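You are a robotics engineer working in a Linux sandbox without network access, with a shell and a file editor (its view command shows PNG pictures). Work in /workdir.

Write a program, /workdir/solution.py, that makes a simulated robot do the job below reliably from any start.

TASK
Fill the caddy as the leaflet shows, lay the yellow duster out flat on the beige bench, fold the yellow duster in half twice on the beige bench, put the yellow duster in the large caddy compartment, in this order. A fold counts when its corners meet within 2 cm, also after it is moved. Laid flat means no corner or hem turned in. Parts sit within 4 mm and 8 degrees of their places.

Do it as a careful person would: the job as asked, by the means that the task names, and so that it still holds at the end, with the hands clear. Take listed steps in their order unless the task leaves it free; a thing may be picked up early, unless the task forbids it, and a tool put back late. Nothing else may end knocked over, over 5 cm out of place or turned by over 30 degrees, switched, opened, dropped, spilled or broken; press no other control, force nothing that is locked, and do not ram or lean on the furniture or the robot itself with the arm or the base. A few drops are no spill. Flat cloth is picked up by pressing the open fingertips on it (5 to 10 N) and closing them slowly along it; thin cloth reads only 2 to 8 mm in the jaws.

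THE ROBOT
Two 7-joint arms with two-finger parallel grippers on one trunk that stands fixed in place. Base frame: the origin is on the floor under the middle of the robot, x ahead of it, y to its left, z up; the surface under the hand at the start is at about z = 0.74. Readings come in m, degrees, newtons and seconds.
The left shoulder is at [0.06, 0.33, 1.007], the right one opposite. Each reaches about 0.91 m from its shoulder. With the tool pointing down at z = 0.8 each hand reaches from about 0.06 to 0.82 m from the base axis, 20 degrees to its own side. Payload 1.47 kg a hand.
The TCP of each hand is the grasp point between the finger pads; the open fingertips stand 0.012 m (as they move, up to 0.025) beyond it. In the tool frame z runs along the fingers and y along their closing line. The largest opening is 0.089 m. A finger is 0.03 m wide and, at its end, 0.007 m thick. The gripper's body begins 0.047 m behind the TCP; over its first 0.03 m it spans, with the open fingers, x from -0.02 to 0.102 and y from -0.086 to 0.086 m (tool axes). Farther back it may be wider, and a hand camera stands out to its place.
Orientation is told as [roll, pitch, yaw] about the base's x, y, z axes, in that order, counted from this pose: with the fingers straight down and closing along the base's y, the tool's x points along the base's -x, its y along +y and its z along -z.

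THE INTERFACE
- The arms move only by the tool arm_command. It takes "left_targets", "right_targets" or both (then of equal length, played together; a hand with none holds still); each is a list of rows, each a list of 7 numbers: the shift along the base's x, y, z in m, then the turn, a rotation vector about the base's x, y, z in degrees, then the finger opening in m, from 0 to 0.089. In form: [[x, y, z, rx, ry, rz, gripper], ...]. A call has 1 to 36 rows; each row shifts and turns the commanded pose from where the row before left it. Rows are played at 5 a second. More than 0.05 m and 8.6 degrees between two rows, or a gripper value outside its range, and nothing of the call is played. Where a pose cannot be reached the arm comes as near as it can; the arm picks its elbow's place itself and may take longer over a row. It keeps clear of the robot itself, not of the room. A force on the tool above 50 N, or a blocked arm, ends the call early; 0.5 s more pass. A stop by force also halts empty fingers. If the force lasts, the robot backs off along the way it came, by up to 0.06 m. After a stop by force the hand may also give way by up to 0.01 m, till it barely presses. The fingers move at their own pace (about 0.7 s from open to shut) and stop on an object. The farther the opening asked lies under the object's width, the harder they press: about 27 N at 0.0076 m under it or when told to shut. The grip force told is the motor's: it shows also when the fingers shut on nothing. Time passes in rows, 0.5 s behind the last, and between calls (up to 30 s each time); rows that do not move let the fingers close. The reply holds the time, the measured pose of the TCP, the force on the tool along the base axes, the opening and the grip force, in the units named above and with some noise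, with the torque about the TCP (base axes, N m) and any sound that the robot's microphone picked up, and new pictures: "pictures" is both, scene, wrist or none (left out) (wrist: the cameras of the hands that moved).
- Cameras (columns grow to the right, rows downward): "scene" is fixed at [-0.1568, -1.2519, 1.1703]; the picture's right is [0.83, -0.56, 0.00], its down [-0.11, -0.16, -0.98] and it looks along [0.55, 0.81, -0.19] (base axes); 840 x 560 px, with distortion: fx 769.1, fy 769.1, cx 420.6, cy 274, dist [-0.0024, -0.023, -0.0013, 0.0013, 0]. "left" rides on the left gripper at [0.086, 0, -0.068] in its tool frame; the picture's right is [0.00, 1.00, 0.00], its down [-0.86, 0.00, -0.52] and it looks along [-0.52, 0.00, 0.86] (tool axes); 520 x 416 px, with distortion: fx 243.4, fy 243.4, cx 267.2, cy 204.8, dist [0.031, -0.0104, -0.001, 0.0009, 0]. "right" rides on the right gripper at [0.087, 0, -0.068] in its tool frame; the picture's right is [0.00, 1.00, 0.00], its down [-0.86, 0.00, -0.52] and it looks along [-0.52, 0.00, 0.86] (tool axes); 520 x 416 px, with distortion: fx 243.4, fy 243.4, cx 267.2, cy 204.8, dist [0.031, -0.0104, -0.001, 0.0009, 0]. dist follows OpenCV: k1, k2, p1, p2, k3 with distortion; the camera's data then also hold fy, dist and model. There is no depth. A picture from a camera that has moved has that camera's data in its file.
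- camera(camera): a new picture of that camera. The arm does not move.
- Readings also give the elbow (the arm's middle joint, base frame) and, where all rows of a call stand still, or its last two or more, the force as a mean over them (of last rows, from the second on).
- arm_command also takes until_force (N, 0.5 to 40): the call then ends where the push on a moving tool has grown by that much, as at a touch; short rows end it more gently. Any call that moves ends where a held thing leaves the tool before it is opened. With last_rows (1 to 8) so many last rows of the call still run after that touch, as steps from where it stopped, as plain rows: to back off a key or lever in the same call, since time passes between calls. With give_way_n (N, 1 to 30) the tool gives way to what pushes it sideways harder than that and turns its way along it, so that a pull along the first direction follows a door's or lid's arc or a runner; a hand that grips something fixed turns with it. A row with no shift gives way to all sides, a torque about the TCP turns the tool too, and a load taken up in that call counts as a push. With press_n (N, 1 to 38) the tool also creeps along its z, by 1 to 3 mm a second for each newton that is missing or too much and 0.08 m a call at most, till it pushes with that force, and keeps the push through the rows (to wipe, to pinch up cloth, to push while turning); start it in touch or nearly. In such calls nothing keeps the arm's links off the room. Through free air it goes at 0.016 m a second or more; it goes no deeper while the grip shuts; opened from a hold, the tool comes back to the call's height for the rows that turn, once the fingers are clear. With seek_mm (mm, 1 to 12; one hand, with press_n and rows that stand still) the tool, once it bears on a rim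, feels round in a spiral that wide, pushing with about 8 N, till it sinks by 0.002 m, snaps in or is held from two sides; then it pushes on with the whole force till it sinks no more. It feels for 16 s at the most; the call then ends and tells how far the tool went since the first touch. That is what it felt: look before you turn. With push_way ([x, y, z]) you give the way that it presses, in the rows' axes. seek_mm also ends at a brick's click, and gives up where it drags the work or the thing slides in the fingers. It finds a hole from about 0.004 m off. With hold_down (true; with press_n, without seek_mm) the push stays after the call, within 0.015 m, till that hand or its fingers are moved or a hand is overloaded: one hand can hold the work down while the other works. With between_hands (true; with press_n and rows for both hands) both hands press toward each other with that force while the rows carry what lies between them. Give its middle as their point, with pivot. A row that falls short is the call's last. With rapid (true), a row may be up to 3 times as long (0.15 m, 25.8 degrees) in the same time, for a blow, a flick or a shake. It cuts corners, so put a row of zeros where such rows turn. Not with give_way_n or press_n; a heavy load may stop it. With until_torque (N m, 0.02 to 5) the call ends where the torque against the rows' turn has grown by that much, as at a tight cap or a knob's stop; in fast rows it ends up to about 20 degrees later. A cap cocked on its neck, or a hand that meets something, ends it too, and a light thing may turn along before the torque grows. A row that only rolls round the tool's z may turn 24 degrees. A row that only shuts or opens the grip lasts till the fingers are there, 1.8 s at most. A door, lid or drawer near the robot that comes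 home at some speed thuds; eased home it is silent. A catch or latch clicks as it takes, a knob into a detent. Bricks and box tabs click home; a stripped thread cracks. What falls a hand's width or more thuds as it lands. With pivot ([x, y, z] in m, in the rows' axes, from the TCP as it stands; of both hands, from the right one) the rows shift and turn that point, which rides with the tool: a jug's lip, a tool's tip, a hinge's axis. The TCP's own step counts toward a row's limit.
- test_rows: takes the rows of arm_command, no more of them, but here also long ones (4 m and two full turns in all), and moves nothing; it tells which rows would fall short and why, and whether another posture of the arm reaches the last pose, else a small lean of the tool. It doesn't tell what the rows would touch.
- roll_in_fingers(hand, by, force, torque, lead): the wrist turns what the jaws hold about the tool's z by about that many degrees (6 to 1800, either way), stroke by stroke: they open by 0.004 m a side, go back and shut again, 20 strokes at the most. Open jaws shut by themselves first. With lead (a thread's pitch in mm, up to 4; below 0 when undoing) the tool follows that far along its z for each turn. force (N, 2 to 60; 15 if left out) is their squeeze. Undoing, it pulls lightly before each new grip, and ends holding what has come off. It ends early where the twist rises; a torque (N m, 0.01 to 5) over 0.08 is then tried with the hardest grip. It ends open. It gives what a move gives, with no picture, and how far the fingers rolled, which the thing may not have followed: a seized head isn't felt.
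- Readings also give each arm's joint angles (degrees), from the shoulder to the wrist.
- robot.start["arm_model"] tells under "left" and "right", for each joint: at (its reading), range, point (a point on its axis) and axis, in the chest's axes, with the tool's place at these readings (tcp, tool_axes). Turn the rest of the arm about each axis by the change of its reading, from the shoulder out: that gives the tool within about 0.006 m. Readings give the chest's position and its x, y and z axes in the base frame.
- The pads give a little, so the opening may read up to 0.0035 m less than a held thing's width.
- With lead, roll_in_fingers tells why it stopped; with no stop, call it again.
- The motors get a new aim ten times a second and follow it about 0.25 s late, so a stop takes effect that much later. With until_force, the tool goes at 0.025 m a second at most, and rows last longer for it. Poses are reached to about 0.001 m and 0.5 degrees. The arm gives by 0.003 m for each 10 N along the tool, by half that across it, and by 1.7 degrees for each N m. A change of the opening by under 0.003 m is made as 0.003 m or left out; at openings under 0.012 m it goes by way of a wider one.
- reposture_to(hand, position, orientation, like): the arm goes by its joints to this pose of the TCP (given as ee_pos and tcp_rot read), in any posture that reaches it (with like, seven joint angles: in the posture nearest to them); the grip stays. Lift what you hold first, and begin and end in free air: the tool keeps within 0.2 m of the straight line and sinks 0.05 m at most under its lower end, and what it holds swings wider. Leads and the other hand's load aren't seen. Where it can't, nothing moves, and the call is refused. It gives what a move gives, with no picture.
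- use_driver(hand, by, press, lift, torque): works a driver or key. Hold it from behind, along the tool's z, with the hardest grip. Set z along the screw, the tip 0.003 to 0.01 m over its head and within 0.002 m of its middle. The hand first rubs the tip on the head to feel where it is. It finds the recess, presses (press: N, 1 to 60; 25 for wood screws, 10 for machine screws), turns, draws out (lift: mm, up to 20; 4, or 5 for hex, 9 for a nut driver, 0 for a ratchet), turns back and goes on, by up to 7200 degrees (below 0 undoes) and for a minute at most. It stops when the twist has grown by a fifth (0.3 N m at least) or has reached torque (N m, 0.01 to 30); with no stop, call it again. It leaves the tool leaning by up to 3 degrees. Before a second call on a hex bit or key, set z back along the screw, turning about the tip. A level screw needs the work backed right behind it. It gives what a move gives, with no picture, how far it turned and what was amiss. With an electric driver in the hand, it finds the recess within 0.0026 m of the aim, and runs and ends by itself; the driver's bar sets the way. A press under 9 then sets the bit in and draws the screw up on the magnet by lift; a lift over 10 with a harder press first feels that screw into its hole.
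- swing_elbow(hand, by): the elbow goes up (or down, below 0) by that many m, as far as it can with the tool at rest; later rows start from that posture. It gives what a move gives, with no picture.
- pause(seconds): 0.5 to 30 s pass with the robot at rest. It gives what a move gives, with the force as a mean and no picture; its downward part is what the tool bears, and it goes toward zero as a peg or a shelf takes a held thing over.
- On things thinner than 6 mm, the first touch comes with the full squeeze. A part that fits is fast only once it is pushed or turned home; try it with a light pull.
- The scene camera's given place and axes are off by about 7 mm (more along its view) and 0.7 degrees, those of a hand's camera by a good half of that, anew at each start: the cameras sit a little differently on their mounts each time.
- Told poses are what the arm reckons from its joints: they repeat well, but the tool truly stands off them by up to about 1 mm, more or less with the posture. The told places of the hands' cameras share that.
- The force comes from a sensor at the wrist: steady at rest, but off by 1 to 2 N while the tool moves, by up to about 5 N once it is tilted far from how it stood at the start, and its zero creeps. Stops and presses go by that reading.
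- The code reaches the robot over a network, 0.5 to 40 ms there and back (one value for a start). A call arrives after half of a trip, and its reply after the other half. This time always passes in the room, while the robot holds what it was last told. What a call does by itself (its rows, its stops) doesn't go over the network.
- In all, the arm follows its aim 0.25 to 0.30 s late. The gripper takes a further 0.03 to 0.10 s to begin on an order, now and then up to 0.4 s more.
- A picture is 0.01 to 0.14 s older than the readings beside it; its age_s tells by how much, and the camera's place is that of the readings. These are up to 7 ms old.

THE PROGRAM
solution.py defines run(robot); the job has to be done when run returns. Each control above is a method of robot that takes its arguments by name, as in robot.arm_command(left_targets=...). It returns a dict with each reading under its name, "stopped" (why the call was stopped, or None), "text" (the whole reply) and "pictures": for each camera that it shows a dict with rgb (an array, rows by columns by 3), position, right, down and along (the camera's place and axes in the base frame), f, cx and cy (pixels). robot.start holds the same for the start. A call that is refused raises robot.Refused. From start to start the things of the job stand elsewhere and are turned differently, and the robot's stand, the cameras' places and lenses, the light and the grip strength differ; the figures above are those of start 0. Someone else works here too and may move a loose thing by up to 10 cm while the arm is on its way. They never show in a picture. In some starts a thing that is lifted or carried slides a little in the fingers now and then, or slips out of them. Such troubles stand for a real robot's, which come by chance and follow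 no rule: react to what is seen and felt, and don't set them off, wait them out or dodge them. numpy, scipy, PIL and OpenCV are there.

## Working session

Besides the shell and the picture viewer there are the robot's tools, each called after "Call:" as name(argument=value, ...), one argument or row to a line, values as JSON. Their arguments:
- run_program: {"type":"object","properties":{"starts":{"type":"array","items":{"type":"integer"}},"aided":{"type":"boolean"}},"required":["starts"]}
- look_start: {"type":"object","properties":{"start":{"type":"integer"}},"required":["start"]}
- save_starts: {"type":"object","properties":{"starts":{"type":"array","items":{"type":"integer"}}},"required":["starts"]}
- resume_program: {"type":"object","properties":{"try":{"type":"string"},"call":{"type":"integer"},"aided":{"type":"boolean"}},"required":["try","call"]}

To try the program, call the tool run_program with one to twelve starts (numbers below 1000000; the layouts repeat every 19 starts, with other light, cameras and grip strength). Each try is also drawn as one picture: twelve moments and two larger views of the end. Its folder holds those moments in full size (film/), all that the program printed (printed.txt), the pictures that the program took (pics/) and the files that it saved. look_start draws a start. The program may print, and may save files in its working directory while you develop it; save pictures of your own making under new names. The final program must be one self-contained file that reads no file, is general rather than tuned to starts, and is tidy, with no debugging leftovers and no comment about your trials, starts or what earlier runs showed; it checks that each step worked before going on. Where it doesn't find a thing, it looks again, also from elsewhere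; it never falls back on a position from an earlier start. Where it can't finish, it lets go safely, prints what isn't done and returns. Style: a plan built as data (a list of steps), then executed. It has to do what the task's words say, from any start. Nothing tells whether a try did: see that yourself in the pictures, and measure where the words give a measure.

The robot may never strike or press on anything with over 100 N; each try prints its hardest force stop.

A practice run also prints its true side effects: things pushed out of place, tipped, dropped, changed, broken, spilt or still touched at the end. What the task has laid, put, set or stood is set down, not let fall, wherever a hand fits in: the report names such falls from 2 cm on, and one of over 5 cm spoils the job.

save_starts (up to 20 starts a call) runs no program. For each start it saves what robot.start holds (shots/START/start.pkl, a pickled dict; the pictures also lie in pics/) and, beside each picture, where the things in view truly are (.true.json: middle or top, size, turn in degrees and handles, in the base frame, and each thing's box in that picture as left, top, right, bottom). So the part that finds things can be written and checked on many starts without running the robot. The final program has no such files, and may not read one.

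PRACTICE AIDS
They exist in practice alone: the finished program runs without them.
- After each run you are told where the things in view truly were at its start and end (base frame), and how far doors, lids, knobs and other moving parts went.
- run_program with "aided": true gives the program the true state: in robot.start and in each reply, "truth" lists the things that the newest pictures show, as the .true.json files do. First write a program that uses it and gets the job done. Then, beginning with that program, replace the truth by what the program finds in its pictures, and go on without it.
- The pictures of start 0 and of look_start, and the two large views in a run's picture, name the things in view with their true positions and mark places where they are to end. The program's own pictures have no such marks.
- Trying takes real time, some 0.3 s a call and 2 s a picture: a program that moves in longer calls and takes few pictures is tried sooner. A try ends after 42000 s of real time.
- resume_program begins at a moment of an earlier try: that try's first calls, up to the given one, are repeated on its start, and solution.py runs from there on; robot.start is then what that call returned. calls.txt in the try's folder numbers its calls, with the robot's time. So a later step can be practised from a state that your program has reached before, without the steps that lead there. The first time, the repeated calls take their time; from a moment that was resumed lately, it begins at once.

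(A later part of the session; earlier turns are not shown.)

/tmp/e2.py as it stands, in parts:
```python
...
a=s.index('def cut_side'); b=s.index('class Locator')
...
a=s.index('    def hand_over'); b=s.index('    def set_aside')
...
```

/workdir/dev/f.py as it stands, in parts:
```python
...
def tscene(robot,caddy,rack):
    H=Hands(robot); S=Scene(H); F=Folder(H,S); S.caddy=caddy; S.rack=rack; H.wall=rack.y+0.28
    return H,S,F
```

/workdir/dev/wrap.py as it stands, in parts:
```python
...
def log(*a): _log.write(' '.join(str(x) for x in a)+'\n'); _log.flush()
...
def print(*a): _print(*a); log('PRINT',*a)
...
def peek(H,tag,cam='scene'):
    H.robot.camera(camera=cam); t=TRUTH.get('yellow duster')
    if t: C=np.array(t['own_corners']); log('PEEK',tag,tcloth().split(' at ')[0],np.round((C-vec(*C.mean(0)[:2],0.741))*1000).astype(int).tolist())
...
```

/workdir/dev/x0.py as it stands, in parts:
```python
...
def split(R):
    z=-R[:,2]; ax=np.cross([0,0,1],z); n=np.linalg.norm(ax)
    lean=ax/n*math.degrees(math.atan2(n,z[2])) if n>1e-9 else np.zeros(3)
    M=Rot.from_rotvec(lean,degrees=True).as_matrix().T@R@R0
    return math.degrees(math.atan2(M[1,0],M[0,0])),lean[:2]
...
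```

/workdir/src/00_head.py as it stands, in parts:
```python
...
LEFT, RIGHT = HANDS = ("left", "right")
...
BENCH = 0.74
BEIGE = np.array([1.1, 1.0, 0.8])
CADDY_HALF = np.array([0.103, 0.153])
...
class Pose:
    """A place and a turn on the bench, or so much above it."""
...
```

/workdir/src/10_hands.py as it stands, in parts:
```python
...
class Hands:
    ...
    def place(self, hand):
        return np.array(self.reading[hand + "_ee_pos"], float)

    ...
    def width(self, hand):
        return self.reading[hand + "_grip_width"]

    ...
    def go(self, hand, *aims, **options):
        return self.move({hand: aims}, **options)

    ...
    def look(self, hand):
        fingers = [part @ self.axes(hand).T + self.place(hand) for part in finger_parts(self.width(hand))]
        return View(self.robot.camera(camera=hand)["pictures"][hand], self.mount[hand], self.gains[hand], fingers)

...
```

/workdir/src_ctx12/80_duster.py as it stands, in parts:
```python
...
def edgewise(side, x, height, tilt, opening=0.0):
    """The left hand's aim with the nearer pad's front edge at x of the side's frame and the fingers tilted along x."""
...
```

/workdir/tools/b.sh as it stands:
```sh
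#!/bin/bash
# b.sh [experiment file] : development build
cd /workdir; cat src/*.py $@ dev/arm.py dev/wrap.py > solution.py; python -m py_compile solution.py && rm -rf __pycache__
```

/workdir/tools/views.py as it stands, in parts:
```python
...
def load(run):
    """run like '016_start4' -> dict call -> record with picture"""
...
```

```bash
cd /workdir && sed -i 's/BEIGE = np.array(\[1.1, 1.0, 0.8\])/BEIGE = np.array([1.08, 1.0, 0.82])/' src/00_head.py && cat src/80_duster.py
```

```text
# ---------------------------------------------------------------- handling the duster

HEM_PINCH, FOLD_PINCH = 0.04, 0.05
HANGING = 0.273
OVERHANG, TURNING_ROOM = 0.025, 0.04
OFF_MIDDLE = Pose(0, 0.016, 0)
COMPARTMENT = Pose(0, 0.054, 0)

# Ways to lay hanging cloth, as (x, height): first from the bench's edge, then from where the hands end.
LAY_OPEN = ((0.08, 0.298), (-0.03, 0.29), (-0.03, 0.2), (0.1, 0.17)), ((-0.09, 0.08), (0.0, 0.005))
LAY_HALVED = ((0.06, 0.16), (-0.025, 0.155), (-0.025, 0.1), (0.06, 0.085)), ((-0.06, 0.055), (0.0, 0.005))
BRUSH_HEM = (), ((0.0, 0.006), (0.07, 0.006), (0.06, 0.06))


def swing(start, end, count=6):
    """Stages from one to the other, rising first; a pair of hands turns about its middle."""
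    stages, middles = [], [np.mean([pinch.point for pinch in ends.values()], 0) for ends in (start, end)]
    for share in np.linspace(0, 1, count + 1)[1:]:
        late = share ** 1.5
        middle = middles[0] + (middles[1] - middles[0]) * vec(late, late, share ** 0.7)
        stages.append({})
        for hand in start:
            before, after = start[hand].point - middles[0], end[hand].point - middles[1]
            arm = heading(bearing(before) + late * wrap(bearing(after) - bearing(before)))
            stages[-1][hand] = Pinch(middle + arm * (norm(before) + late * (norm(after) - norm(before))),
                                     start[hand].yaw + late * (end[hand].yaw - start[hand].yaw))
    return stages


def edgewise(side, x, height, tilt, opening=0.0):
    """The left hand's aim with the nearer pad's front edge at x of the side's frame and the fingers tilted along x."""
    ahead = heading(side.yaw)
    lean = turn(-left_of(ahead) * tilt)
    axes = lean @ tool(side.yaw + 90)
    middle = side.world((x, 0, BENCH + height)) + lean @ ahead * max(opening, 0.004) / 2
    return Aim(middle - axes[:, 2] * tip_length(opening), axes, opening)


def scooping(side, over):
    """Aims that bring one finger under a side that overhangs the bench so far, and those that shut the other on it."""
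    way = [(-0.012, 0.09, 30), (-0.008, 0.003, 30), (0.012, -0.031, 30), (over - 0.006, -0.012, 33),
           (over - 0.004, 0.004, 38), (over + 0.002, 0.009, 40)]
    return ([edgewise(side, *stage, OPEN) for stage in way],
            [edgewise(side, over + 0.002, 0.01, 40, opening)
             for opening in (0.07, 0.055, 0.04, 0.028, 0.016, 0.006, 0, 0, 0)])


def turning_over(side, over, length):
    """Aims that carry a held side over in a low arc, in which the cloth's own curve keeps its corners up."""
    end = length - over - 0.012
    way = [(over + 0.01, 0.028, 28), (over + 0.03, 0.048, 12), (over + 0.06, 0.06, 0), (end - 0.11, 0.055, 0),
           (end - 0.03, 0.04, 0), (end - 0.008, 0.027, 0), (end, 0.014, 0)]
    return [edgewise(side, *stage) for stage in way]


class Folder:
    """Spreads, folds and stows the duster."""

    def __init__(self, hands, scene):
        self.hands = hands
        self.scene = scene
        self.centre = self.sheet = None
        self.rounds = 0

    def see(self):
        """Finds the duster's outline, from above and from three sides."""
        hands, spot = self.hands, self.work_spot()
        hands.rise(LEFT)
        hands.park(RIGHT)
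        places = [spot, spot - vec(0, 0.25, 0), at(self.scene.caddy.then(COMPARTMENT).centre, BENCH), spot]
        for centre in places if self.centre is None else [self.centre, *places]:
            for _ in range(2):
                views = [hands.look_from(LEFT, *self.viewpoint(centre, 180, 0))]
                sheet = Sheet(views, centre)
                if sheet.area < 0.004:
                    break
                centre = at(sheet.centre, BENCH)
                views += [hands.look_from(LEFT, *self.viewpoint(centre, yaw, 32)) for yaw in (90, 215, 335)]
                sheet = Sheet(views, centre)
                if sheet.area >= 0.004 and sheet.whole:
                    log('SEE',round(sheet.area/0.09,3),round(sheet.stray,4),np.round(sheet.sides*1000),'curl',round(sheet.curled()*1e6),'blunt',round(sheet.blunt*1000,1),'ruf',round(sheet.ruffled()*1e6),tcloth())  #DEV
                    self.sheet, self.centre = sheet, centre
                    return sheet
        raise Trouble("the duster was not found")

    def viewpoint(self, target, yaw, slant):
        """The reachable pose nearest to one that looks at the target along that heading and slant."""
        options = []
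        for change, less, nearer in product((0, 20, -20), (0, 8, 16, 24), (0, 0.05, 0.1, 0.15, 0.25)):
            eye = target + 0.4 * UP - heading(yaw + change) * (0.4 * math.tan(math.radians(slant - less)) - 0.06)
            axes = tool(yaw + change, min(max(CAMERA_TILT - slant + less, 0), 40))
            place = eye - axes @ CAMERA_IN_TOOL + nearer * level(SHOULDER[LEFT] - eye)
            options.append((abs(change) / 40 + less / 8 + nearer / 0.04, place, axes))
        for _, place, axes in sorted(options, key=lambda option: option[0]):
            if self.hands.posture(LEFT, place, axes) is not None:
                return place, axes
        raise Trouble("the duster lies out of sight")

    def fingertips(self, hand, pinch, opening=0.0, most=32):
        """The aim that puts the fingertips there, leaning no more than reach needs; or None."""
        out = at(pinch.point - SHOULDER[hand], 0.0)
        for lean in range(0, most + 1, 4):
            axes = leaning(pinch.yaw, left_of(level(out)) * lean * (1 if norm(out) < 0.3 else -1))
            place = pinch.point - axes[:, 2] * tip_length(opening) + UP * abs(axes[2, 1]) * (opening / 2 + 0.004)
            if self.hands.posture(hand, place, axes, opening) is not None:
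                return Aim(place, axes)
        return None

    def aims(self, stages, opening=0.0, most=32):
        """Each hand's aims through the stages; None if any of them is out of reach or too near to something."""
        paths, obstacles = {hand: [] for hand in stages[0]}, self.scene.obstacles()
        body = np.concatenate([box(*block) for block in gripper_blocks(opening)])
        for stage in stages:
            for hand, pinch in stage.items():
                aim = self.fingertips(hand, pinch, opening, most)
                if aim is None or gripper_gaps(aim.place, aim.axes, opening, obstacles).min() < 0.008:
                    return None
                paths[hand].append(aim)
            for one, other in permutations([path[-1] for path in paths.values()], 2):
                if gripper_gaps(one.place, one.axes, opening, body @ other.axes.T + other.place).min() < 0.004:
                    return None
        return paths

    def laying(self, end, way):
        """The stages of a way that draws hanging cloth over the bench's edge, which combs it straight, to its end."""
        edge = self.scene.edge - next(iter(end.values())).point[0]
        return [{hand: pinch.moved(vec(start + x, 0, height)) for hand, pinch in end.items()}
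                for start, curve in zip((edge, 0.0), way) for x, height in curve]

    def pinch(self, pinches, opening):
        """Takes the duster at those places; tells whether each hand holds it."""
        hands = self.hands
        low = {hand: Aim(pinch.point + UP * (0.0045 + tip_length(opening)), tool(pinch.yaw))
               for hand, pinch in pinches.items()}
        middle = np.mean([pinch.point for pinch in pinches.values()], 0)
        for hand, pinch in pinches.items():
            apart = level(pinch.point - middle) * max(0.12 - norm(pinch.point - middle), 0)
            standby = self.fingertips(hand, pinch.moved(apart + UP * (CLEAR - BENCH - 0.02)))
            hands.rise(hand)
            hands.travel(hand, standby.place, standby.axes)
        if not all(self.unmoved(hand) for hand in pinches):
            return False
        hands.move({hand: [Aim(aim.place + UP * 0.07, aim.axes, opening), aim] for hand, aim in low.items()}, step=0.03)
        hands.move({hand: [Aim()] * 3 + [Aim(opening=0.0)] * 3 for hand in pinches}, press_n=7)
        log('PINCH',[hands.width(h) for h in pinches],[np.round((hands.place(h)-low[h].place)*1000,1) for h in pinches])  #DEV
        if not self.holds(pinches):
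            self.release(pinches, opening)
        return self.holds(pinches)

    def unmoved(self, hand):
        return self.sheet.still_in(self.hands.look(hand))

    def holds(self, hands):
        return all(0.0012 < self.hands.width(hand) < 0.018 and self.hands.aim[hand].opening == 0 for hand in hands)

    def release(self, hands, opening):
        self.hands.move({hand: [Aim(opening=opening)] * 3 + [Aim(self.hands.aim[hand].place + UP * 0.06)]
                         for hand in hands}, step=0.03)

    def set_down(self):
        """Lays the duster on the work spot if a hand still holds it, and frees both hands."""
        hands, spot = self.hands, self.work_spot()
        holder = next((hand for hand in HANDS if self.holds([hand])), None)
        log('SETDOWN',holder,tcloth())  #DEV
        for hand in HANDS:
            if hand != holder:
                hands.grip([hand], HEM_PINCH)
                hands.park(hand)
        if holder:
            yaw = hands.arm[holder].outward(spot) + 180
            high, *down = (self.fingertips(holder, Pinch(spot + vec(x, 0, height), yaw))
                           for x, height in ((-0.1, 0.36), (-0.1, 0.26), (0.06, 0.02)))
            hands.rise(holder, high.place[2])
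            hands.travel(holder, high.place, high.axes)
            hands.go(holder, *down, step=0.025)
            self.release([holder], 0.06)
            self.centre = spot

    def fetch(self):
        """Takes the duster with one hand from wherever it lies and sets it down on the work spot."""
        for point, hand, yaw in product(self.sheet.innermost()[:150], HANDS, range(0, 360, 45)):
            pinches = {hand: Pinch(at(point, BENCH + 0.006), yaw)}
            if self.aims([pinches], FOLD_PINCH, 0) and self.aims([{hand: pinches[hand].moved(UP * 0.19)}]):
                log('FETCH',pinches)  #DEV
                self.hands.park(RIGHT if hand == LEFT else LEFT)
                self.pinch(pinches, FOLD_PINCH)
                return self.set_down()
        raise Trouble("the duster cannot be reached")

    def stretch(self):
        """Moves the hands apart until the cloth between them is taut; tells how far apart they are then."""
        hands = self.hands
        left, right = (hands.aim[hand].place for hand in HANDS)
        way = level(left - right)
        more = way * (0.36 - norm(left - right)) / 2
        hands.move({LEFT: [Aim(left + more)], RIGHT: [Aim(right - more)]}, step=0.002, until_force=2.5)
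        hands.move({hand: [Aim(hands.aim[hand].place - side * 0.002 * way)] for hand, side in zip(HANDS, (1, -1))})
        log('STRETCH',round(norm(hands.place(LEFT) - hands.place(RIGHT)),4))  #DEV
        return norm(hands.aim[LEFT].place - hands.aim[RIGHT].place)

    def spreading(self, spot, yaws, apart, way=LAY_OPEN):
        """The stages of a way that leaves the duster on the spot, held by its far hem with the hands so far apart."""
        return self.laying({hand: Pinch(spot + vec(HANGING - SIDE / 2, side * apart / 2, 0), yaws[hand])
                            for hand, side in zip(HANDS, (1, -1))}, way)

    def work_spot(self):
        """The middle of a free square of bench on which both hands can spread the duster."""
        obstacles, yaws = self.scene.obstacles(), {LEFT: -90, RIGHT: 90}
        for back, aside in sorted(product((0, 0.04, 0.08), np.arange(0, 0.3, 0.02)), key=sum):
            spot = vec(max(self.scene.edge + 0.19, 0.5) + back, -aside, BENCH)
            if (np.abs(obstacles - spot)[:, :2].max(1).min() > SIDE / 2 + 0.04
                    and self.aims(self.spreading(spot, yaws, SIDE))
                    and self.aims(self.spreading(spot, yaws, SIDE, BRUSH_HEM), 0.06)):
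                return spot
        raise Trouble("there is no room to spread the duster")

    def ways_to_open(self, spot, inward):
        """Yields pinches on the outline, best first, with the hands' yaws once aloft and their aims on the way up."""
        for ends in self.sheet.pairs(inward)[:400]:
            for pair, flips in product((ends, ends[::-1]), product((0, 180), repeat=2)):
                axis, apart = bearing(pair[0].point - pair[1].point), norm(pair[0].point - pair[1].point)
                pinches = {hand: Pinch(one.point, one.yaw + flip) for hand, one, flip in zip(HANDS, pair, flips)}
                yaws = {hand: pinches[hand].yaw + wrap(90 - axis) + wrap(axis + facing - one.yaw)
                        for hand, one, facing in zip(HANDS, pair, (180, 0))}
                if abs(wrap(90 - axis)) < 110 and self.aims([pinches], HEM_PINCH, 0):
                    lift = self.aims(swing(pinches, self.spreading(spot, yaws, apart)[0]))
                    if lift and all(self.aims(self.spreading(spot, yaws, span)) for span in (apart, SIDE)):
                        log('PAIR',round(apart,3),round(axis),flips,tnear(pair[0].point),tnear(pair[1].point))  #DEV
                        yield pinches, yaws, lift

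    def open_out(self, inward):
        """Takes the duster by two places on its outline, stretches it in the air and lays it down again."""
        hands, spot = self.hands, self.work_spot()
        pinches, yaws, lift = next(self.ways_to_open(spot, inward), (None,) * 3)
        if pinches is None:
            return self.fetch()
        if not self.pinch(pinches, HEM_PINCH):
            return None
        self.centre = spot
        if hands.move(lift) and self.holds(HANDS):
            apart = self.stretch()
            lay, brush = (self.aims(self.spreading(spot, yaws, apart, way), opening)
                          for way, opening in ((LAY_OPEN, 0.0), (BRUSH_HEM, 0.06)))
            if lay and hands.move({hand: lay[hand][1:] for hand in HANDS}, step=0.02):
                hands.grip(HANDS, 0.06)
                return hands.move(brush, step=0.012) if brush else self.release(HANDS, 0.06)
        return self.set_down()

    def lies_flat(self, leeway):
        sheet = self.sheet
        return (sheet.measures((0.297, 0.32), (0.297, 0.32), 0.007 * leeway) and sheet.blunt < 0.0065 * leeway
                and sheet.curled() < 120e-6 * leeway ** 2 and sheet.ruffled() < 100e-6 * leeway)

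    def spread(self):
        """Lays the duster out flat on the work spot."""
        self.rounds += 1
        if self.rounds > 1:
            self.set_down()
        for attempt in range(12):
            sheet = self.see()
            if self.lies_flat(1 + 0.1 * max(attempt - 4, 0)) and norm(sheet.centre - self.work_spot()) < 0.06:
                return
            self.open_out((0.016, 0.018, 0.022)[attempt % 3])
        raise Trouble("the duster does not lie flat")

    def ways_to_halve(self):
        """Yields pinches at both ends of the duster's middle line, and the hands' aims from there on."""
        side, width = self.sheet.side_facing(heading(90))
        places, y = [side.world((x, 0, BENCH)) for x in (0.019, width - 0.019)], self.work_spot()[1]
        for most, ahead, flips in product((0, 8, 16, 24), (0, 0.04, 0.08, 0.12), product((0, 180), repeat=2)):
            middle = vec(self.scene.edge + 0.245 + ahead, y, BENCH)
            pinches, end = {}, {}
            for hand, place, sign, flip in zip(HANDS, places, (1, -1), flips):
                yaw = flip - 90 * sign
                pinches[hand] = Pinch(place, yaw + wrap(side.yaw + 90))
                end[hand] = Pinch(middle + vec(0, sign * (width / 2 - 0.019), 0), yaw)
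            lay = self.laying(end, LAY_HALVED)
            paths = self.aims([pinches], FOLD_PINCH, 0) and self.aims(swing(pinches, lay[0], 4) + lay[1:], 0.0, most)
            if paths:
                log('HALVE',most,ahead,flips,pinches,end)  #DEV
                yield pinches, paths, middle - vec(SIDE / 4, 0, 0)

    def check_fold(self, length, width):
        """Raises unless the duster is a clean rectangle with sides within those bounds and nothing turned in."""
        sheet, leeway = self.sheet, 0.002 * (self.rounds - 1)
        bounds = [(low - leeway, high + leeway) for low, high in (length, width)]
        if not sheet.measures(*bounds, 0.009 + leeway) or sheet.ruffled() > 100e-6 * self.rounds:
            raise Trouble("the duster's corners do not meet")

    def halve(self):
        """Lifts the flat duster by its middle line, so that the halves hang together, and lays it down."""
        pinches, paths, centre = next(self.ways_to_halve(), (None,) * 3)
        if pinches is None or not self.pinch(pinches, FOLD_PINCH):
            raise Trouble("the duster could not be taken by its middle")
        if not (self.hands.move(paths, step=0.017) and self.holds(HANDS)):
            raise Trouble("the duster was lost while it was folded")
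        self.release(HANDS, 0.02)
        self.centre = centre
        self.see()
        peek(self.hands,'halved')  #DEV
        self.check_fold((0.29, 0.32), (0.14, 0.16))

    def reaches(self, aims):
        return all(self.hands.posture(LEFT, aim.place, aim.axes, aim.opening) is not None for aim in aims)

    def hover(self, aim):
        """Brings the open left hand to the aim; tells whether the duster still lies as seen."""
        hands = self.hands
        hands.rise(LEFT, aim.place[2])
        hands.travel(LEFT, aim.place, aim.axes)
        hands.grip([LEFT], OPEN, 2)
        return self.unmoved(LEFT)

    def slide(self, start, goal):
        """Presses the open fingertips on the duster at one pose and drags it to another; tells whether it did."""
        hands, twist, options = self.hands, wrap(goal.yaw - start.yaw), []
        turned = goal.centre + vec(TURNING_ROOM * abs(twist) / 90, 0, 0)
        way = [(start.centre + share * (turned - start.centre), share) for share in np.linspace(0, 1, 7)]
        for yaw in (90, -90, 0, 180):
            stages = [Aim(at(place, BENCH + 0.004 + tip_length(OPEN)), tool(start.yaw + yaw + share * twist), OPEN)
                      for place, share in way + [(goal.centre, 1.0)]]
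            if self.reaches(stages):
                postures = [hands.posture(LEFT, aim.place, aim.axes) for aim in stages]
                if np.abs(np.diff(postures, axis=0)).max() < 90:
                    options.append((np.abs(postures)[:, 6].max() + 50 * (yaw % 180 == 0), stages))
        if not options:
            raise Trouble("the duster cannot be reached to slide it")
        _, stages = min(options, key=lambda option: option[0])
        log('SLIDE',start,goal,yaw_and_lean(stages[0].axes)[0])  #DEV
        if not self.hover(replace(stages[0], place=stages[0].place + UP * 0.14)):
            return False
        hands.go(LEFT, Aim(stages[0].place + UP * 0.005), step=0.03)
        for _ in range(4):
            hands.move({LEFT: [Aim()] * 8}, press_n=3)
            if hands.force(LEFT)[2] > 2:
                break
        for aim in stages:
            aim.place[2] = hands.aim[LEFT].place[2]
        hands.go(LEFT, *stages[1:], step=0.008, spin=5, press_n=3)
        hands.shift(LEFT, UP * 0.08)
        self.centre = at(goal.centre, BENCH)
        return True

    def bring_to_edge(self, way, y, length):
        """Slides the duster, that long, until its side that faces that way overhangs the bench; gives that side."""
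        for _ in range(6):
            side, span = self.sheet.side_facing(way)
            log('SIDE',side,round(span,4),round(self.scene.edge-side.x,4))  #DEV
            if span < length - 0.008:
                side = side.then(Pose(span - length, 0, 0))
            elif abs(self.scene.edge - side.x - OVERHANG) < 0.004 and abs(side.yaw) < 3 and abs(side.y - y) < 0.02:
                return side
            middle, area = Pose(length / 2, 0, 0), self.sheet.area
            if self.slide(side.then(middle), Pose(self.scene.edge - OVERHANG, y, 0).then(middle)):
                way = heading(180)
            if abs(self.see().area / area - 1) > 0.15:
                break
        raise Trouble("the duster did not slide to the bench's edge")

    def station(self, length):
        """The y at which the duster, that long, can be turned, taken at the bench's edge and carried over."""
        obstacles = cKDTree(self.scene.obstacles()[:, :2])
        for y in np.arange(0.02, -0.2, -0.02):
            side = Pose(self.scene.edge - OVERHANG, y, 0)
            held, middles = side.then(OFF_MIDDLE), side.world(box(length / 2 + vec(0, TURNING_ROOM), [0], [0]))
            if (obstacles.query(middles[:, :2])[0].min() > math.hypot(length, SIDE / 2) / 2 + 0.02
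                    and self.reaches(scooping(held, OVERHANG)[0] + turning_over(held, OVERHANG, length))):
                return y
        raise Trouble("the bench's edge cannot be reached")

    def take_side(self, way, least):
        """Grips a side through all its layers, at least that thick, a little toward the loose hems on its left.

        Gives the pose of the place held, its overhang and the duster's length from there."""
        hands, (_, length) = self.hands, self.sheet.side_facing(way)
        y = self.station(length)
        for _ in range(3):
            side = self.bring_to_edge(way, y, length)
            peek(self.hands,'edge')  #DEV
            way, held, over = heading(180), side.then(OFF_MIDDLE), self.scene.edge - side.x
            scoop, shut = scooping(held, over)
            if self.hover(scoop[0]):
                if hands.go(LEFT, *scoop[1:3], step=0.02) and hands.go(LEFT, *scoop[3:], *shut, step=0.008):
                    log('TAKE',hands.width(LEFT),hands.squeeze(LEFT))  #DEV
                    if hands.width(LEFT) > least:
                        return held, over, length
                    hands.go(LEFT, *shut[4::-1], scoop[-1])
                hands.shift(LEFT, vec(-0.03, 0, 0.06), step=0.01)
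            self.see()
        raise Trouble("the duster's side could not be gripped")

    def let_fall_flat(self):
        """Opens a little and draws the fingers up, so that the side held upright falls flat."""
        self.hands.grip([LEFT], 0.021)
        self.hands.shift(LEFT, UP * 0.05, step=0.01)

    def quarter(self):
        """Takes one end of the once folded duster and lays it on the other."""
        held, over, length = self.take_side(heading(270), 0.0022)
        if not (self.hands.go(LEFT, *turning_over(held, over, length), step=0.015) and self.holds([LEFT])):
            raise Trouble("the duster was lost while it was folded")
        self.let_fall_flat()
        self.centre = held.world((0.75 * length, 0, BENCH))
        self.see()
        log('QUARTER',held.sees(self.sheet.side_facing(heading(180))[0]),round(length,4)); peek(self.hands,'quartered')  #DEV
        self.check_fold((0.138, 0.161), (0.138, 0.161))

    def stowing(self, over, length):
        """Aims that lower the hanging duster at the compartment's far wall and lay it toward the near one."""
        side, hang = self.scene.caddy.then(COMPARTMENT).then(Pose(-length / 2, OFF_MIDDLE.y, 0)), length - over
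        way = [(0.0, hang + 0.185), (length - 0.04, hang + 0.075), (length - 0.02, hang + 0.04),
               (length + 0.018, hang + 0.014)]
        way += [(length + 0.008 - (hang + 0.002) * math.sin(angle), 0.021 + (hang - 0.021) * math.cos(angle))
                for angle in np.radians((8, 25, 45, 65, 90))]
        aims = [next((aim for aim in (edgewise(side, x, height, tilt) for tilt in range(10, 55, 3))
                      if self.reaches([aim])), None) for x, height in way]
        if any(aim is None for aim in aims):
            raise Trouble("the large compartment cannot be reached")
        return aims

    def stow(self):
        """Takes the folded duster by its crease and lays it in the large compartment."""
        hands, scene = self.hands, self.scene
        held, over, length = self.take_side(heading(180), 0.0036)
        lift = [edgewise(held, over + x, height, tilt)
                for x, height, tilt in ((0.01, 0.05, 35), (0.05, 0.12, 20), (0.09, 0.3, 10))]
        above = self.stowing(over, length)[0]
        if not (hands.go(LEFT, *lift, step=0.025) and hands.travel(LEFT, above.place, above.axes)):
            raise Trouble("the duster was lost on its way to the caddy")
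        hands.wait([LEFT], 1)
        scene.find_caddy([hands.look(LEFT)])
        log('CADDY',scene.caddy,tpose('caddy'),hands.width(LEFT))  #DEV
        aims = self.stowing(over, length)
        if not (self.holds([LEFT]) and hands.go(LEFT, *aims[1:3], step=0.02) and hands.go(LEFT, *aims[3:], step=0.012)):
            raise Trouble("the duster could not be lowered into the caddy")
        self.let_fall_flat()
        self.check_stowed()

    def check_stowed(self):
        """Raises unless the duster lies on the large compartment's floor, with its corners still together."""
        hands, scene = self.hands, self.scene
        self.centre = at(scene.caddy.then(COMPARTMENT).centre, BENCH)
        views = [hands.look_from(LEFT, *self.viewpoint(self.centre, yaw, 8)) for yaw in (180, 90, 250)]
        scene.find_caddy(views)
        sheet = self.sheet = Sheet(scene.uncovered(views), self.centre, CADDY_FLOOR + 0.006)
        peek(hands,'stowed'); log('STOWED',round(sheet.area/0.09,3),round(sheet.stray,4),np.round(sheet.sides*1000),'ruf',round(sheet.ruffled()*1e6),np.round(scene.caddy.then(COMPARTMENT).local(sheet.corners)[:,:2]*1000).tolist(),tcloth())  #DEV
        if sheet.area < 0.004 or np.abs(scene.caddy.then(COMPARTMENT).local(sheet.corners)[:, :2]).max() > 0.105:
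            raise Trouble("the duster is not in the large compartment")
        self.check_fold((0.132, 0.166), (0.132, 0.166))
```

View /workdir/runs/075_start200/film.png

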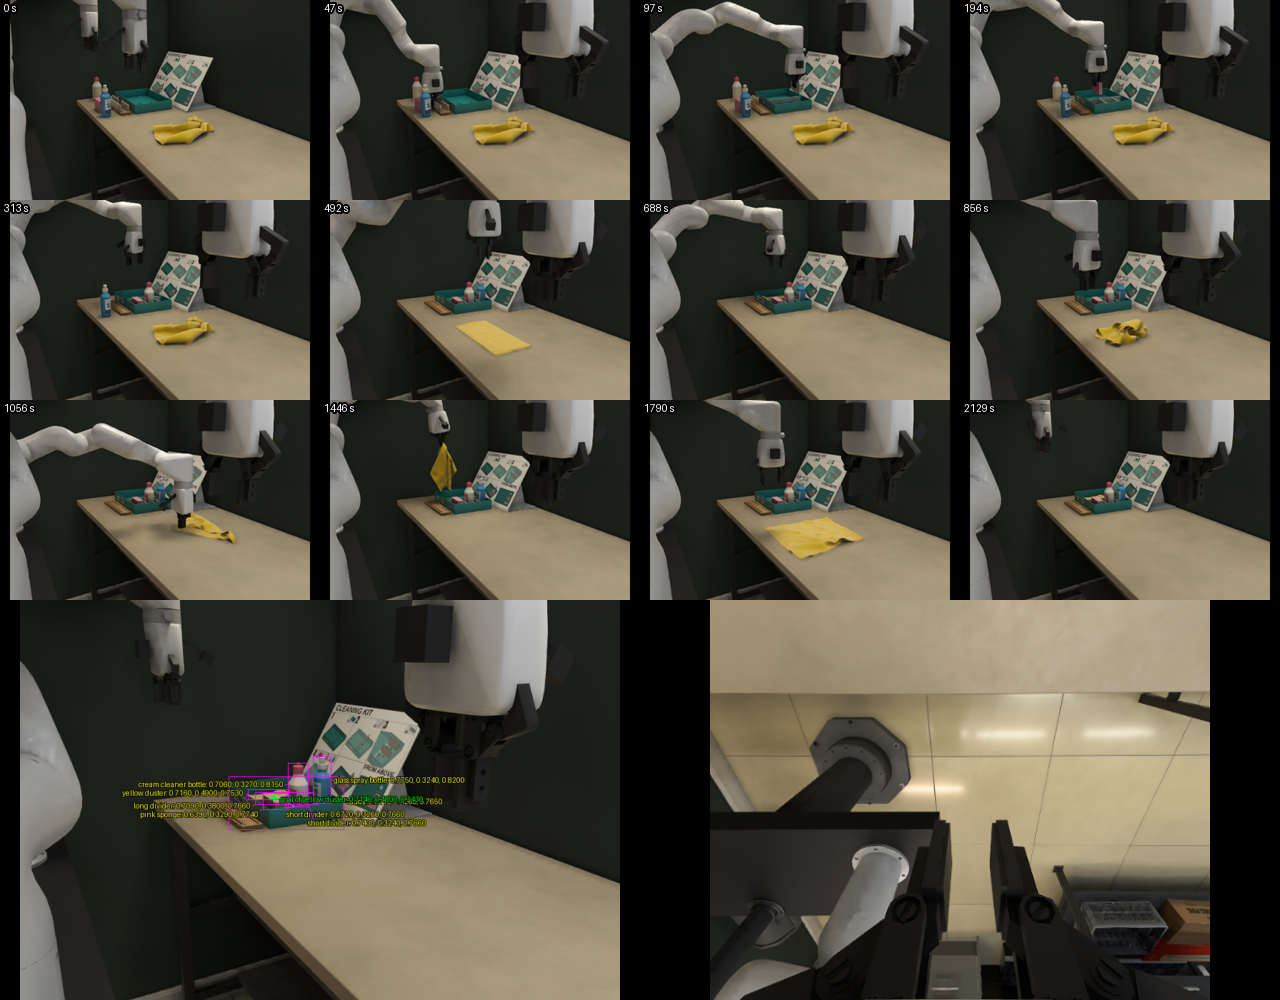

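```bash
cd /workdir && python - <<'E'
import glob,json,numpy as np
from PIL import Image
fs=sorted(glob.glob('runs/075_start200/pics/*left.png'),key=lambda f:int(f.split('/')[-1].split('_')[0]))
out=[]
for f in fs:
    j=json.load(open(f[:-3]+'json')); n=int(f.split('/')[-1].split('_')[0])
    p=np.array(j['position']); a=np.array(j['along']); t=p+a*(0.74-p[2])/a[2]
    if n>280 and t[1]>0.3: out.append((n,p.round(2).tolist()))
print(out)
E
head -3 runs/075_start200/calls.txt | cut -c1-200
```

```text
[(282, [0.69, 0.47, 1.04]), (287, [0.62, 0.18, 1.04]), (290, [0.62, 0.48, 1.04]), (437, [0.62, 0.41, 1.14]), (446, [0.71, 0.48, 1.14]), (449, [0.67, 0.47, 1.14]), (452, [0.71, 0.48, 1.14]), (460, [0.66, 0.48, 1.14]), (463, [0.65, 0.31, 1.14]), (466, [0.76, 0.52, 1.14]), (469, [0.54, 0.56, 1.14]), (473, [0.65, 0.42, 1.03]), (842, [0.62, 0.41, 1.14]), (850, [0.71, 0.48, 1.14]), (853, [0.67, 0.47, 1.14]), (856, [0.71, 0.48, 1.14]), (864, [0.66, 0.48, 1.14]), (867, [0.65, 0.31, 1.14]), (870, [0.76, 0.52, 1.14]), (873, [0.54, 0.57, 1.14]), (876, [0.65, 0.44, 1.03]), (1166, [0.62, 0.41, 1.14]), (1175, [0.71, 0.48, 1.14]), (1178, [0.66, 0.47, 1.14]), (1181, [0.71, 0.48, 1.14]), (1185, [0.62, 0.18, 1.04]), (1188, [0.62, 0.48, 1.04])]
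1 3.0 s reposture_to
2 5.4 s reposture_to
3 10.1 s reposture_to
```

```bash
cd /workdir && python - <<'E'
from PIL import Image
ns=[437,446,449,842,850,853,1166,1175,1178]
W=Image.new('RGB',(480*3,400*3))
for i,n in enumerate(ns): W.paste(Image.open(f'runs/075_start200/pics/{n:03d}_left.png').crop((140,70,380,270) if i%3 else (110,90,410,340)).resize((480,400),Image.LANCZOS),(480*(i%3),400*(i//3)))
W.save('viz/m.png')
E
```

```text
(no output)
```

View /workdir/viz/m.png

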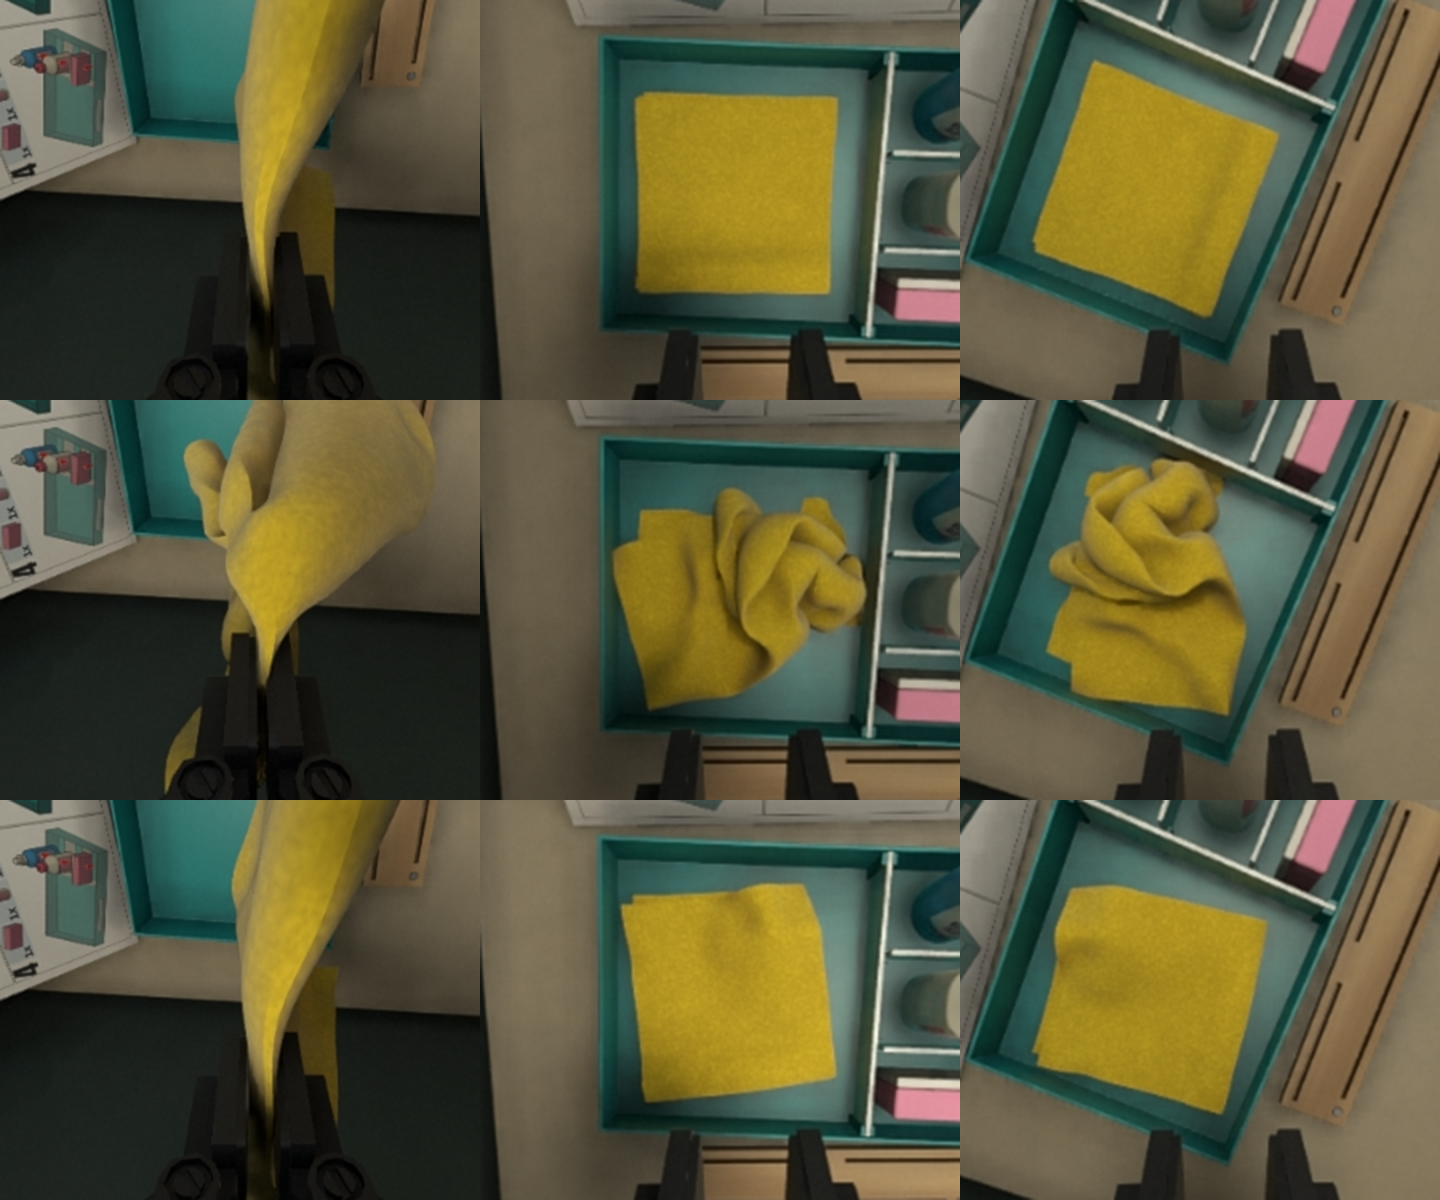

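```bash
cd /workdir && ls runs/075_start200/pics/*left.png | sed 's/.*\///; s/_left.png//' | sort -n | awk '($1>770&&$1<845)||($1>1110&&$1<1170)' | tr '\n' ' '; grep -h "^STOWED" runs/0[45]*/log.txt | sed -E 's/\[\[.*\]\]//; s/ at .*//' | cut -c1-150 | tail -40; ls runs/075_start200/film | head -20 | tr '\n' ' '
```

```text
778 781 784 787 790 801 804 807 810 813 823 826 829 832 835 842 1113 1116 1126 1129 1132 1135 1138 1148 1151 1154 1157 1160 1166 STOWED 0.262 0.0033 [150. 149. 158. 153.] ruf 50  open 0.27 top 0.762 gaps [5, 11, 7, 8, 14, 6]
STOWED 0.261 0.0034 [152. 150. 154. 153.] ruf 297  open 0.27 top 0.764 gaps [18, 7, 8, 11, 18, 10]
STOWED 0.262 0.0023 [152. 150. 156. 154.] ruf 175  open 0.27 top 0.763 gaps [11, 7, 7, 10, 15, 6]
STOWED 0.262 0.003 [154. 148. 154. 155.] ruf 5  open 0.27 top 0.762 gaps [14, 1, 4, 15, 14, 5]
STOWED 0.266 0.0053 [151. 153. 160. 151.] ruf 0  open 0.27 top 0.761 gaps [9, 5, 17, 15, 5, 19]
STOWED 0.266 0.0053 [150. 155. 160. 152.] ruf 82  open 0.27 top 0.762 gaps [6, 12, 10, 7, 10, 13]
STOWED 0.266 0.0031 [154. 153. 157. 151.] ruf 0  open 0.26 top 0.765 gaps [7, 4, 13, 13, 5, 12]
00_0s.png 01_47s.png 02_97s.png 03_194s.png 04_313s.png 05_492s.png 06_688s.png 07_856s.png 08_1056s.png 09_1446s.png 10_1790s.png 11_2129s.png 
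```

```bash
cd /workdir && python - <<'E'
from PIL import Image
ns=[778,801,823,832,835,842,1126,1148,1151,1157,1160,1166]
W=Image.new('RGB',(390*4,312*3))
for i,n in enumerate(ns): W.paste(Image.open(f'runs/075_start200/pics/{n:03d}_left.png').resize((390,312),Image.LANCZOS),(390*(i%4),312*(i//4)))
W.save('viz/m.png')
E
```

```text
(no output)
```

View /workdir/viz/m.png

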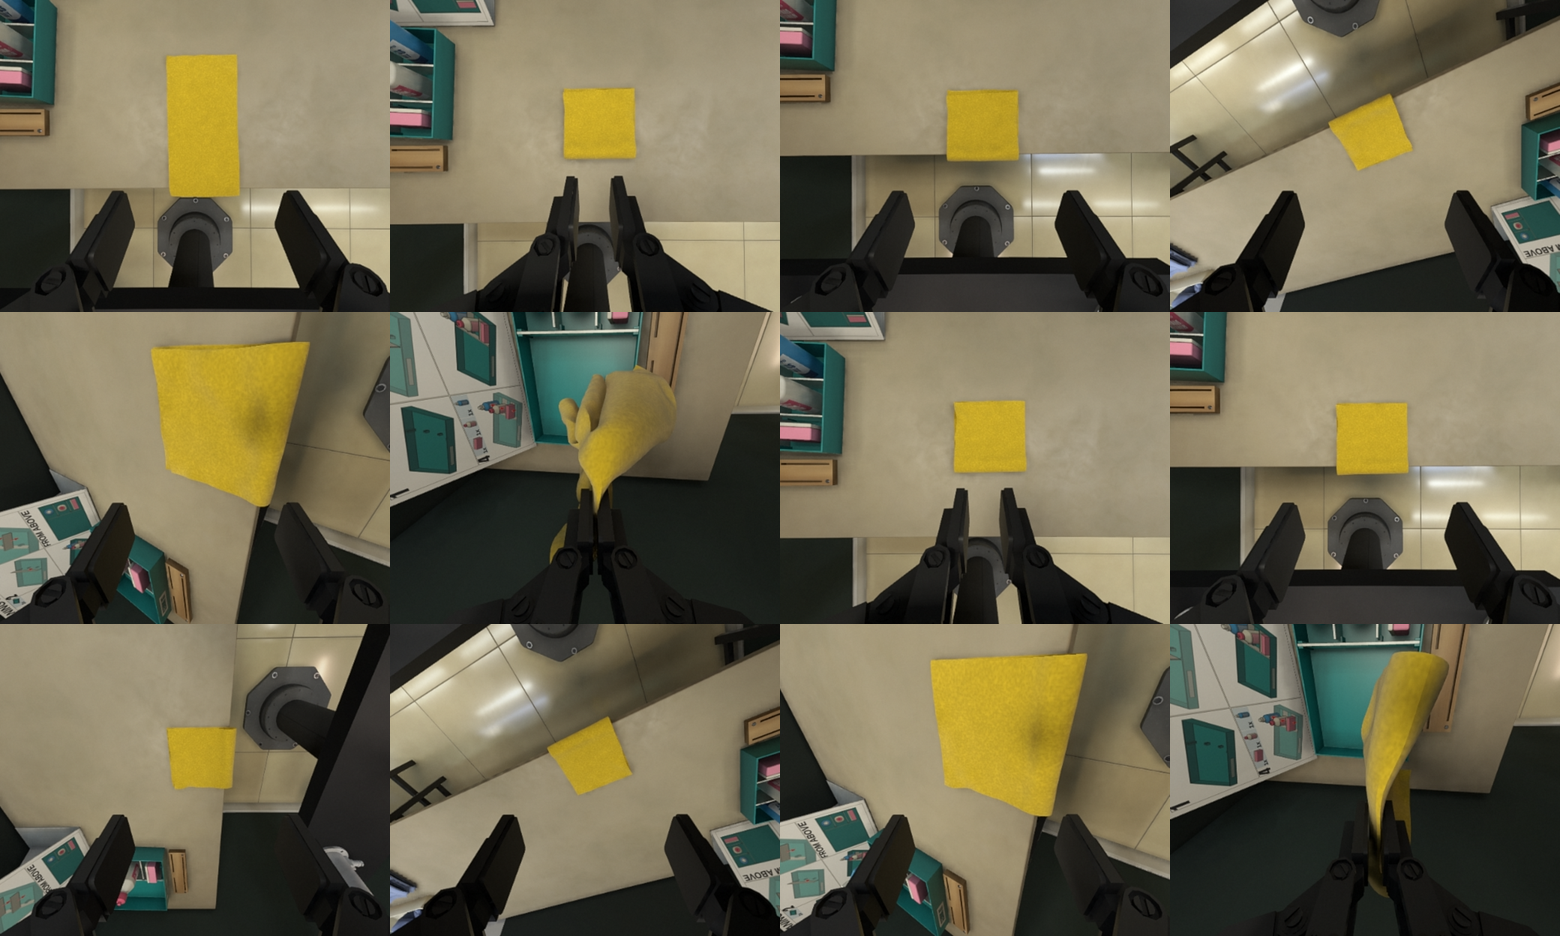

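```bash
cd /workdir && awk '($1>=793&&$1<=815)||($1>=1110&&$1<=1130)' runs/075_start200/calls.txt | tr '\n' ';' | cut -c1-1500; cat dev/f.py dev/r.py | head -60; grep -c . runs/075_start200/calls.txt
```

```text
793 1472.7 s arm_command;794 1474.9 s reposture_to;795 1476.3 s arm_command;796 1477.1 s reposture_to;797 1478.0 s reposture_to;798 1479.6 s reposture_to;799 1480.4 s arm_command;800 1480.4 s camera;801 1482.9 s reposture_to;802 1483.7 s arm_command;803 1483.7 s camera;804 1487.2 s reposture_to;805 1488.0 s arm_command;806 1488.0 s camera;807 1490.9 s reposture_to;808 1491.7 s arm_command;809 1491.7 s camera;810 1493.3 s reposture_to;811 1499.6 s reposture_to;812 1499.6 s camera;813 1501.6 s arm_command;814 1508.2 s arm_command;815 1509.5 s arm_command;1110 2112.1 s camera;1111 2114.3 s arm_command;1112 2118.7 s reposture_to;1113 2119.4 s arm_command;1114 2119.4 s camera;1115 2124.6 s reposture_to;1116 2125.4 s arm_command;1117 2125.4 s camera;1118 2128.6 s reposture_to;1119 2129.4 s reposture_to;
def tsheet():
    return np.array(TRUTH['yellow duster']['own_corners'])
def tscene(robot,caddy,rack):
    H=Hands(robot); S=Scene(H); F=Folder(H,S); S.caddy=caddy; S.rack=rack; H.wall=rack.y+0.28
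    return H,S,F
def run(robot):
    H,S,F=tscene(robot,Pose(0.5618,0.3474,1.14),Pose(0.4108,0.3609,0)); H.aim[LEFT].opening=0.0
    def truth():
        H.look(LEFT); t=TRUTH['long divider']; return t['tilt'],round(float((t['centre']-H.place(LEFT))@H.axes(LEFT)[:,1])*1000,1)
    p=H.aim[LEFT].place; yaw=yaw_and_lean(H.aim[LEFT].axes)[0]
    for roll,ops in ((0,(0.014,)),(0,(0.014,)),(0,(0.007,0,0.007,0.014)),(1,(0.014,)),(-1,(0.014,)),(2,(0.014,)),(-2,(0.014,)),(3,(0.014,)),(-3,(0.014,)),(0,(0.007,0.014)),(0,(0.02,)),(0,(0.014,))):
        out=[]
        for o in ops:
            H.grip([LEFT],o,3); out.append(truth())
        log('X',roll,ops,out)
        H.grip([LEFT],0.0,4); H.go(LEFT,Aim(p+UP*0.008,tool(yaw,0,roll)),Aim(),step=0.004); H.go(LEFT,Aim(p-UP*0.008),step=0.0015,until_force=2.0)
        log('X  set',roll,np.round(H.reading['left_tcp_rot'],1),H.force(LEFT))
1119
```

```bash
cd /workdir && python - <<'E'
import glob
L=[l.split() for l in open('runs/075_start200/calls.txt')]
cams=[l for l in L if l[-1]=='camera']
ps=sorted(int(f.split('/')[-1].split('_')[0]) for f in glob.glob('runs/075_start200/pics/*.png'))[3:]
print(len(cams),len(ps))
m=dict(zip(ps,cams))
for n in (835,1160):
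    k=int(m[n][0]); print(n,[' '.join(l) for l in L[k-1:k+12]])
E
```

```text
243 243
835 ['772 1434.8 s camera', '773 1436.9 s arm_command', '774 1441.0 s arm_command', '775 1444.4 s arm_command', '776 1446.4 s reposture_to', '777 1447.1 s arm_command', '778 1447.1 s camera', '779 1450.1 s arm_command', '780 1455.2 s arm_command', '781 1456.6 s arm_command', '782 1458.2 s arm_command', '783 1459.7 s arm_command', '784 1462.2 s reposture_to']
1160 ['1090 2076.0 s camera', '1091 2078.0 s arm_command', '1092 2082.2 s arm_command', '1093 2085.5 s arm_command', '1094 2087.5 s reposture_to', '1095 2088.3 s arm_command', '1096 2088.3 s camera', '1097 2091.2 s arm_command', '1098 2096.4 s arm_command', '1099 2097.8 s arm_command', '1100 2099.3 s arm_command', '1101 2100.8 s arm_command', '1102 2103.4 s reposture_to']
```

```bash
cd /workdir && cat > dev/r.py <<'E'
def run(robot):
    H,S,F=tscene(robot,Pose(0.711,0.426,-3),Pose(0.5615,0.41,0)); H.aim[LEFT].opening=0.0
    log('W',H.width(LEFT),H.place(LEFT),H.reading['left_tcp_rot'])
    peek(H,'gripped'); H.look(LEFT)
    over=0.025; held=Pose(S.edge-over,H.place(LEFT)[1],0)
    for x, height, tilt in ((0.01, 0.05, 35), (0.05, 0.12, 20), (0.09, 0.3, 10)):
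        H.go(LEFT,edgewise(held, over + x, height, tilt),step=0.025); peek(H,'lift'); H.look(LEFT); log('W',H.width(LEFT))
E
tools/b.sh dev/f.py dev/r.py; python -c "
from PIL import Image
Image.open('runs/075_start200/film/09_1446s.png').crop((200,0,520,330)).resize((800,825),Image.LANCZOS).save('viz/m.png')"
```

```text
(no output)
```

Call:
resume_program(
  try="075_start200",
  call=774,
  aided=true,
)

```text
start 200: the program ran to its end; ended at 1446 s after 11 calls; force stops 0; side effects: duster is still touched; picture: runs/080_start200/film.png
truly, at the start (base frame, m): caddy middle [0.712, 0.426, 0.765], turned -92.0 degrees; long divider middle [0.544, 0.41, 0.765], turned -90.0 degrees; short divider middle [0.579, 0.476, 0.765], turned -90.0 degrees; short divider middle [0.579, 0.344, 0.765], turned -90.0 degrees; glass spray bottle middle [0.473, 0.32, 0.816], turned 35.0 degrees; cream cleaner bottle middle [0.522, 0.608, 0.811], turned 111.0 degrees; pink sponge middle [0.476, 0.415, 0.77], turned -88.0 degrees; yellow duster middle [0.682, -0.03, 0.755], its own corners [[0.761, 0.038, 0.741], [0.803, -0.065, 0.741], [0.58, -0.041, 0.741], [0.642, 0.094, 0.741]], 40% lying open; beige bench top [0.73, -0.28, 0.74], turned -90.0 degrees; large caddy compartment top [0.714, 0.48, 0.743], turned -92.0 degrees
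truly, at the end (base frame, m): caddy middle [0.711, 0.426, 0.765], turned -93.0 degrees; long divider middle [0.709, 0.38, 0.766], turned 177.0 degrees; short divider middle [0.672, 0.326, 0.766], turned -93.0 degrees; short divider middle [0.74, 0.324, 0.766], turned -92.0 degrees; glass spray bottle middle [0.775, 0.324, 0.82], turned -98.0 degrees; cream cleaner bottle middle [0.706, 0.327, 0.815], turned -93.0 degrees; pink sponge middle [0.639, 0.329, 0.774], turned -93.0 degrees; yellow duster middle [0.516, -0.041, 0.941], its own corners [[0.514, 0.009, 0.908], [0.457, -0.077, 0.81], [0.555, -0.071, 0.802], [0.502, 0.045, 0.941]], 15% lying open; beige bench top [0.73, -0.28, 0.74], turned -90.0 degrees; large caddy compartment top [0.714, 0.48, 0.743], turned -93.0 degrees
```

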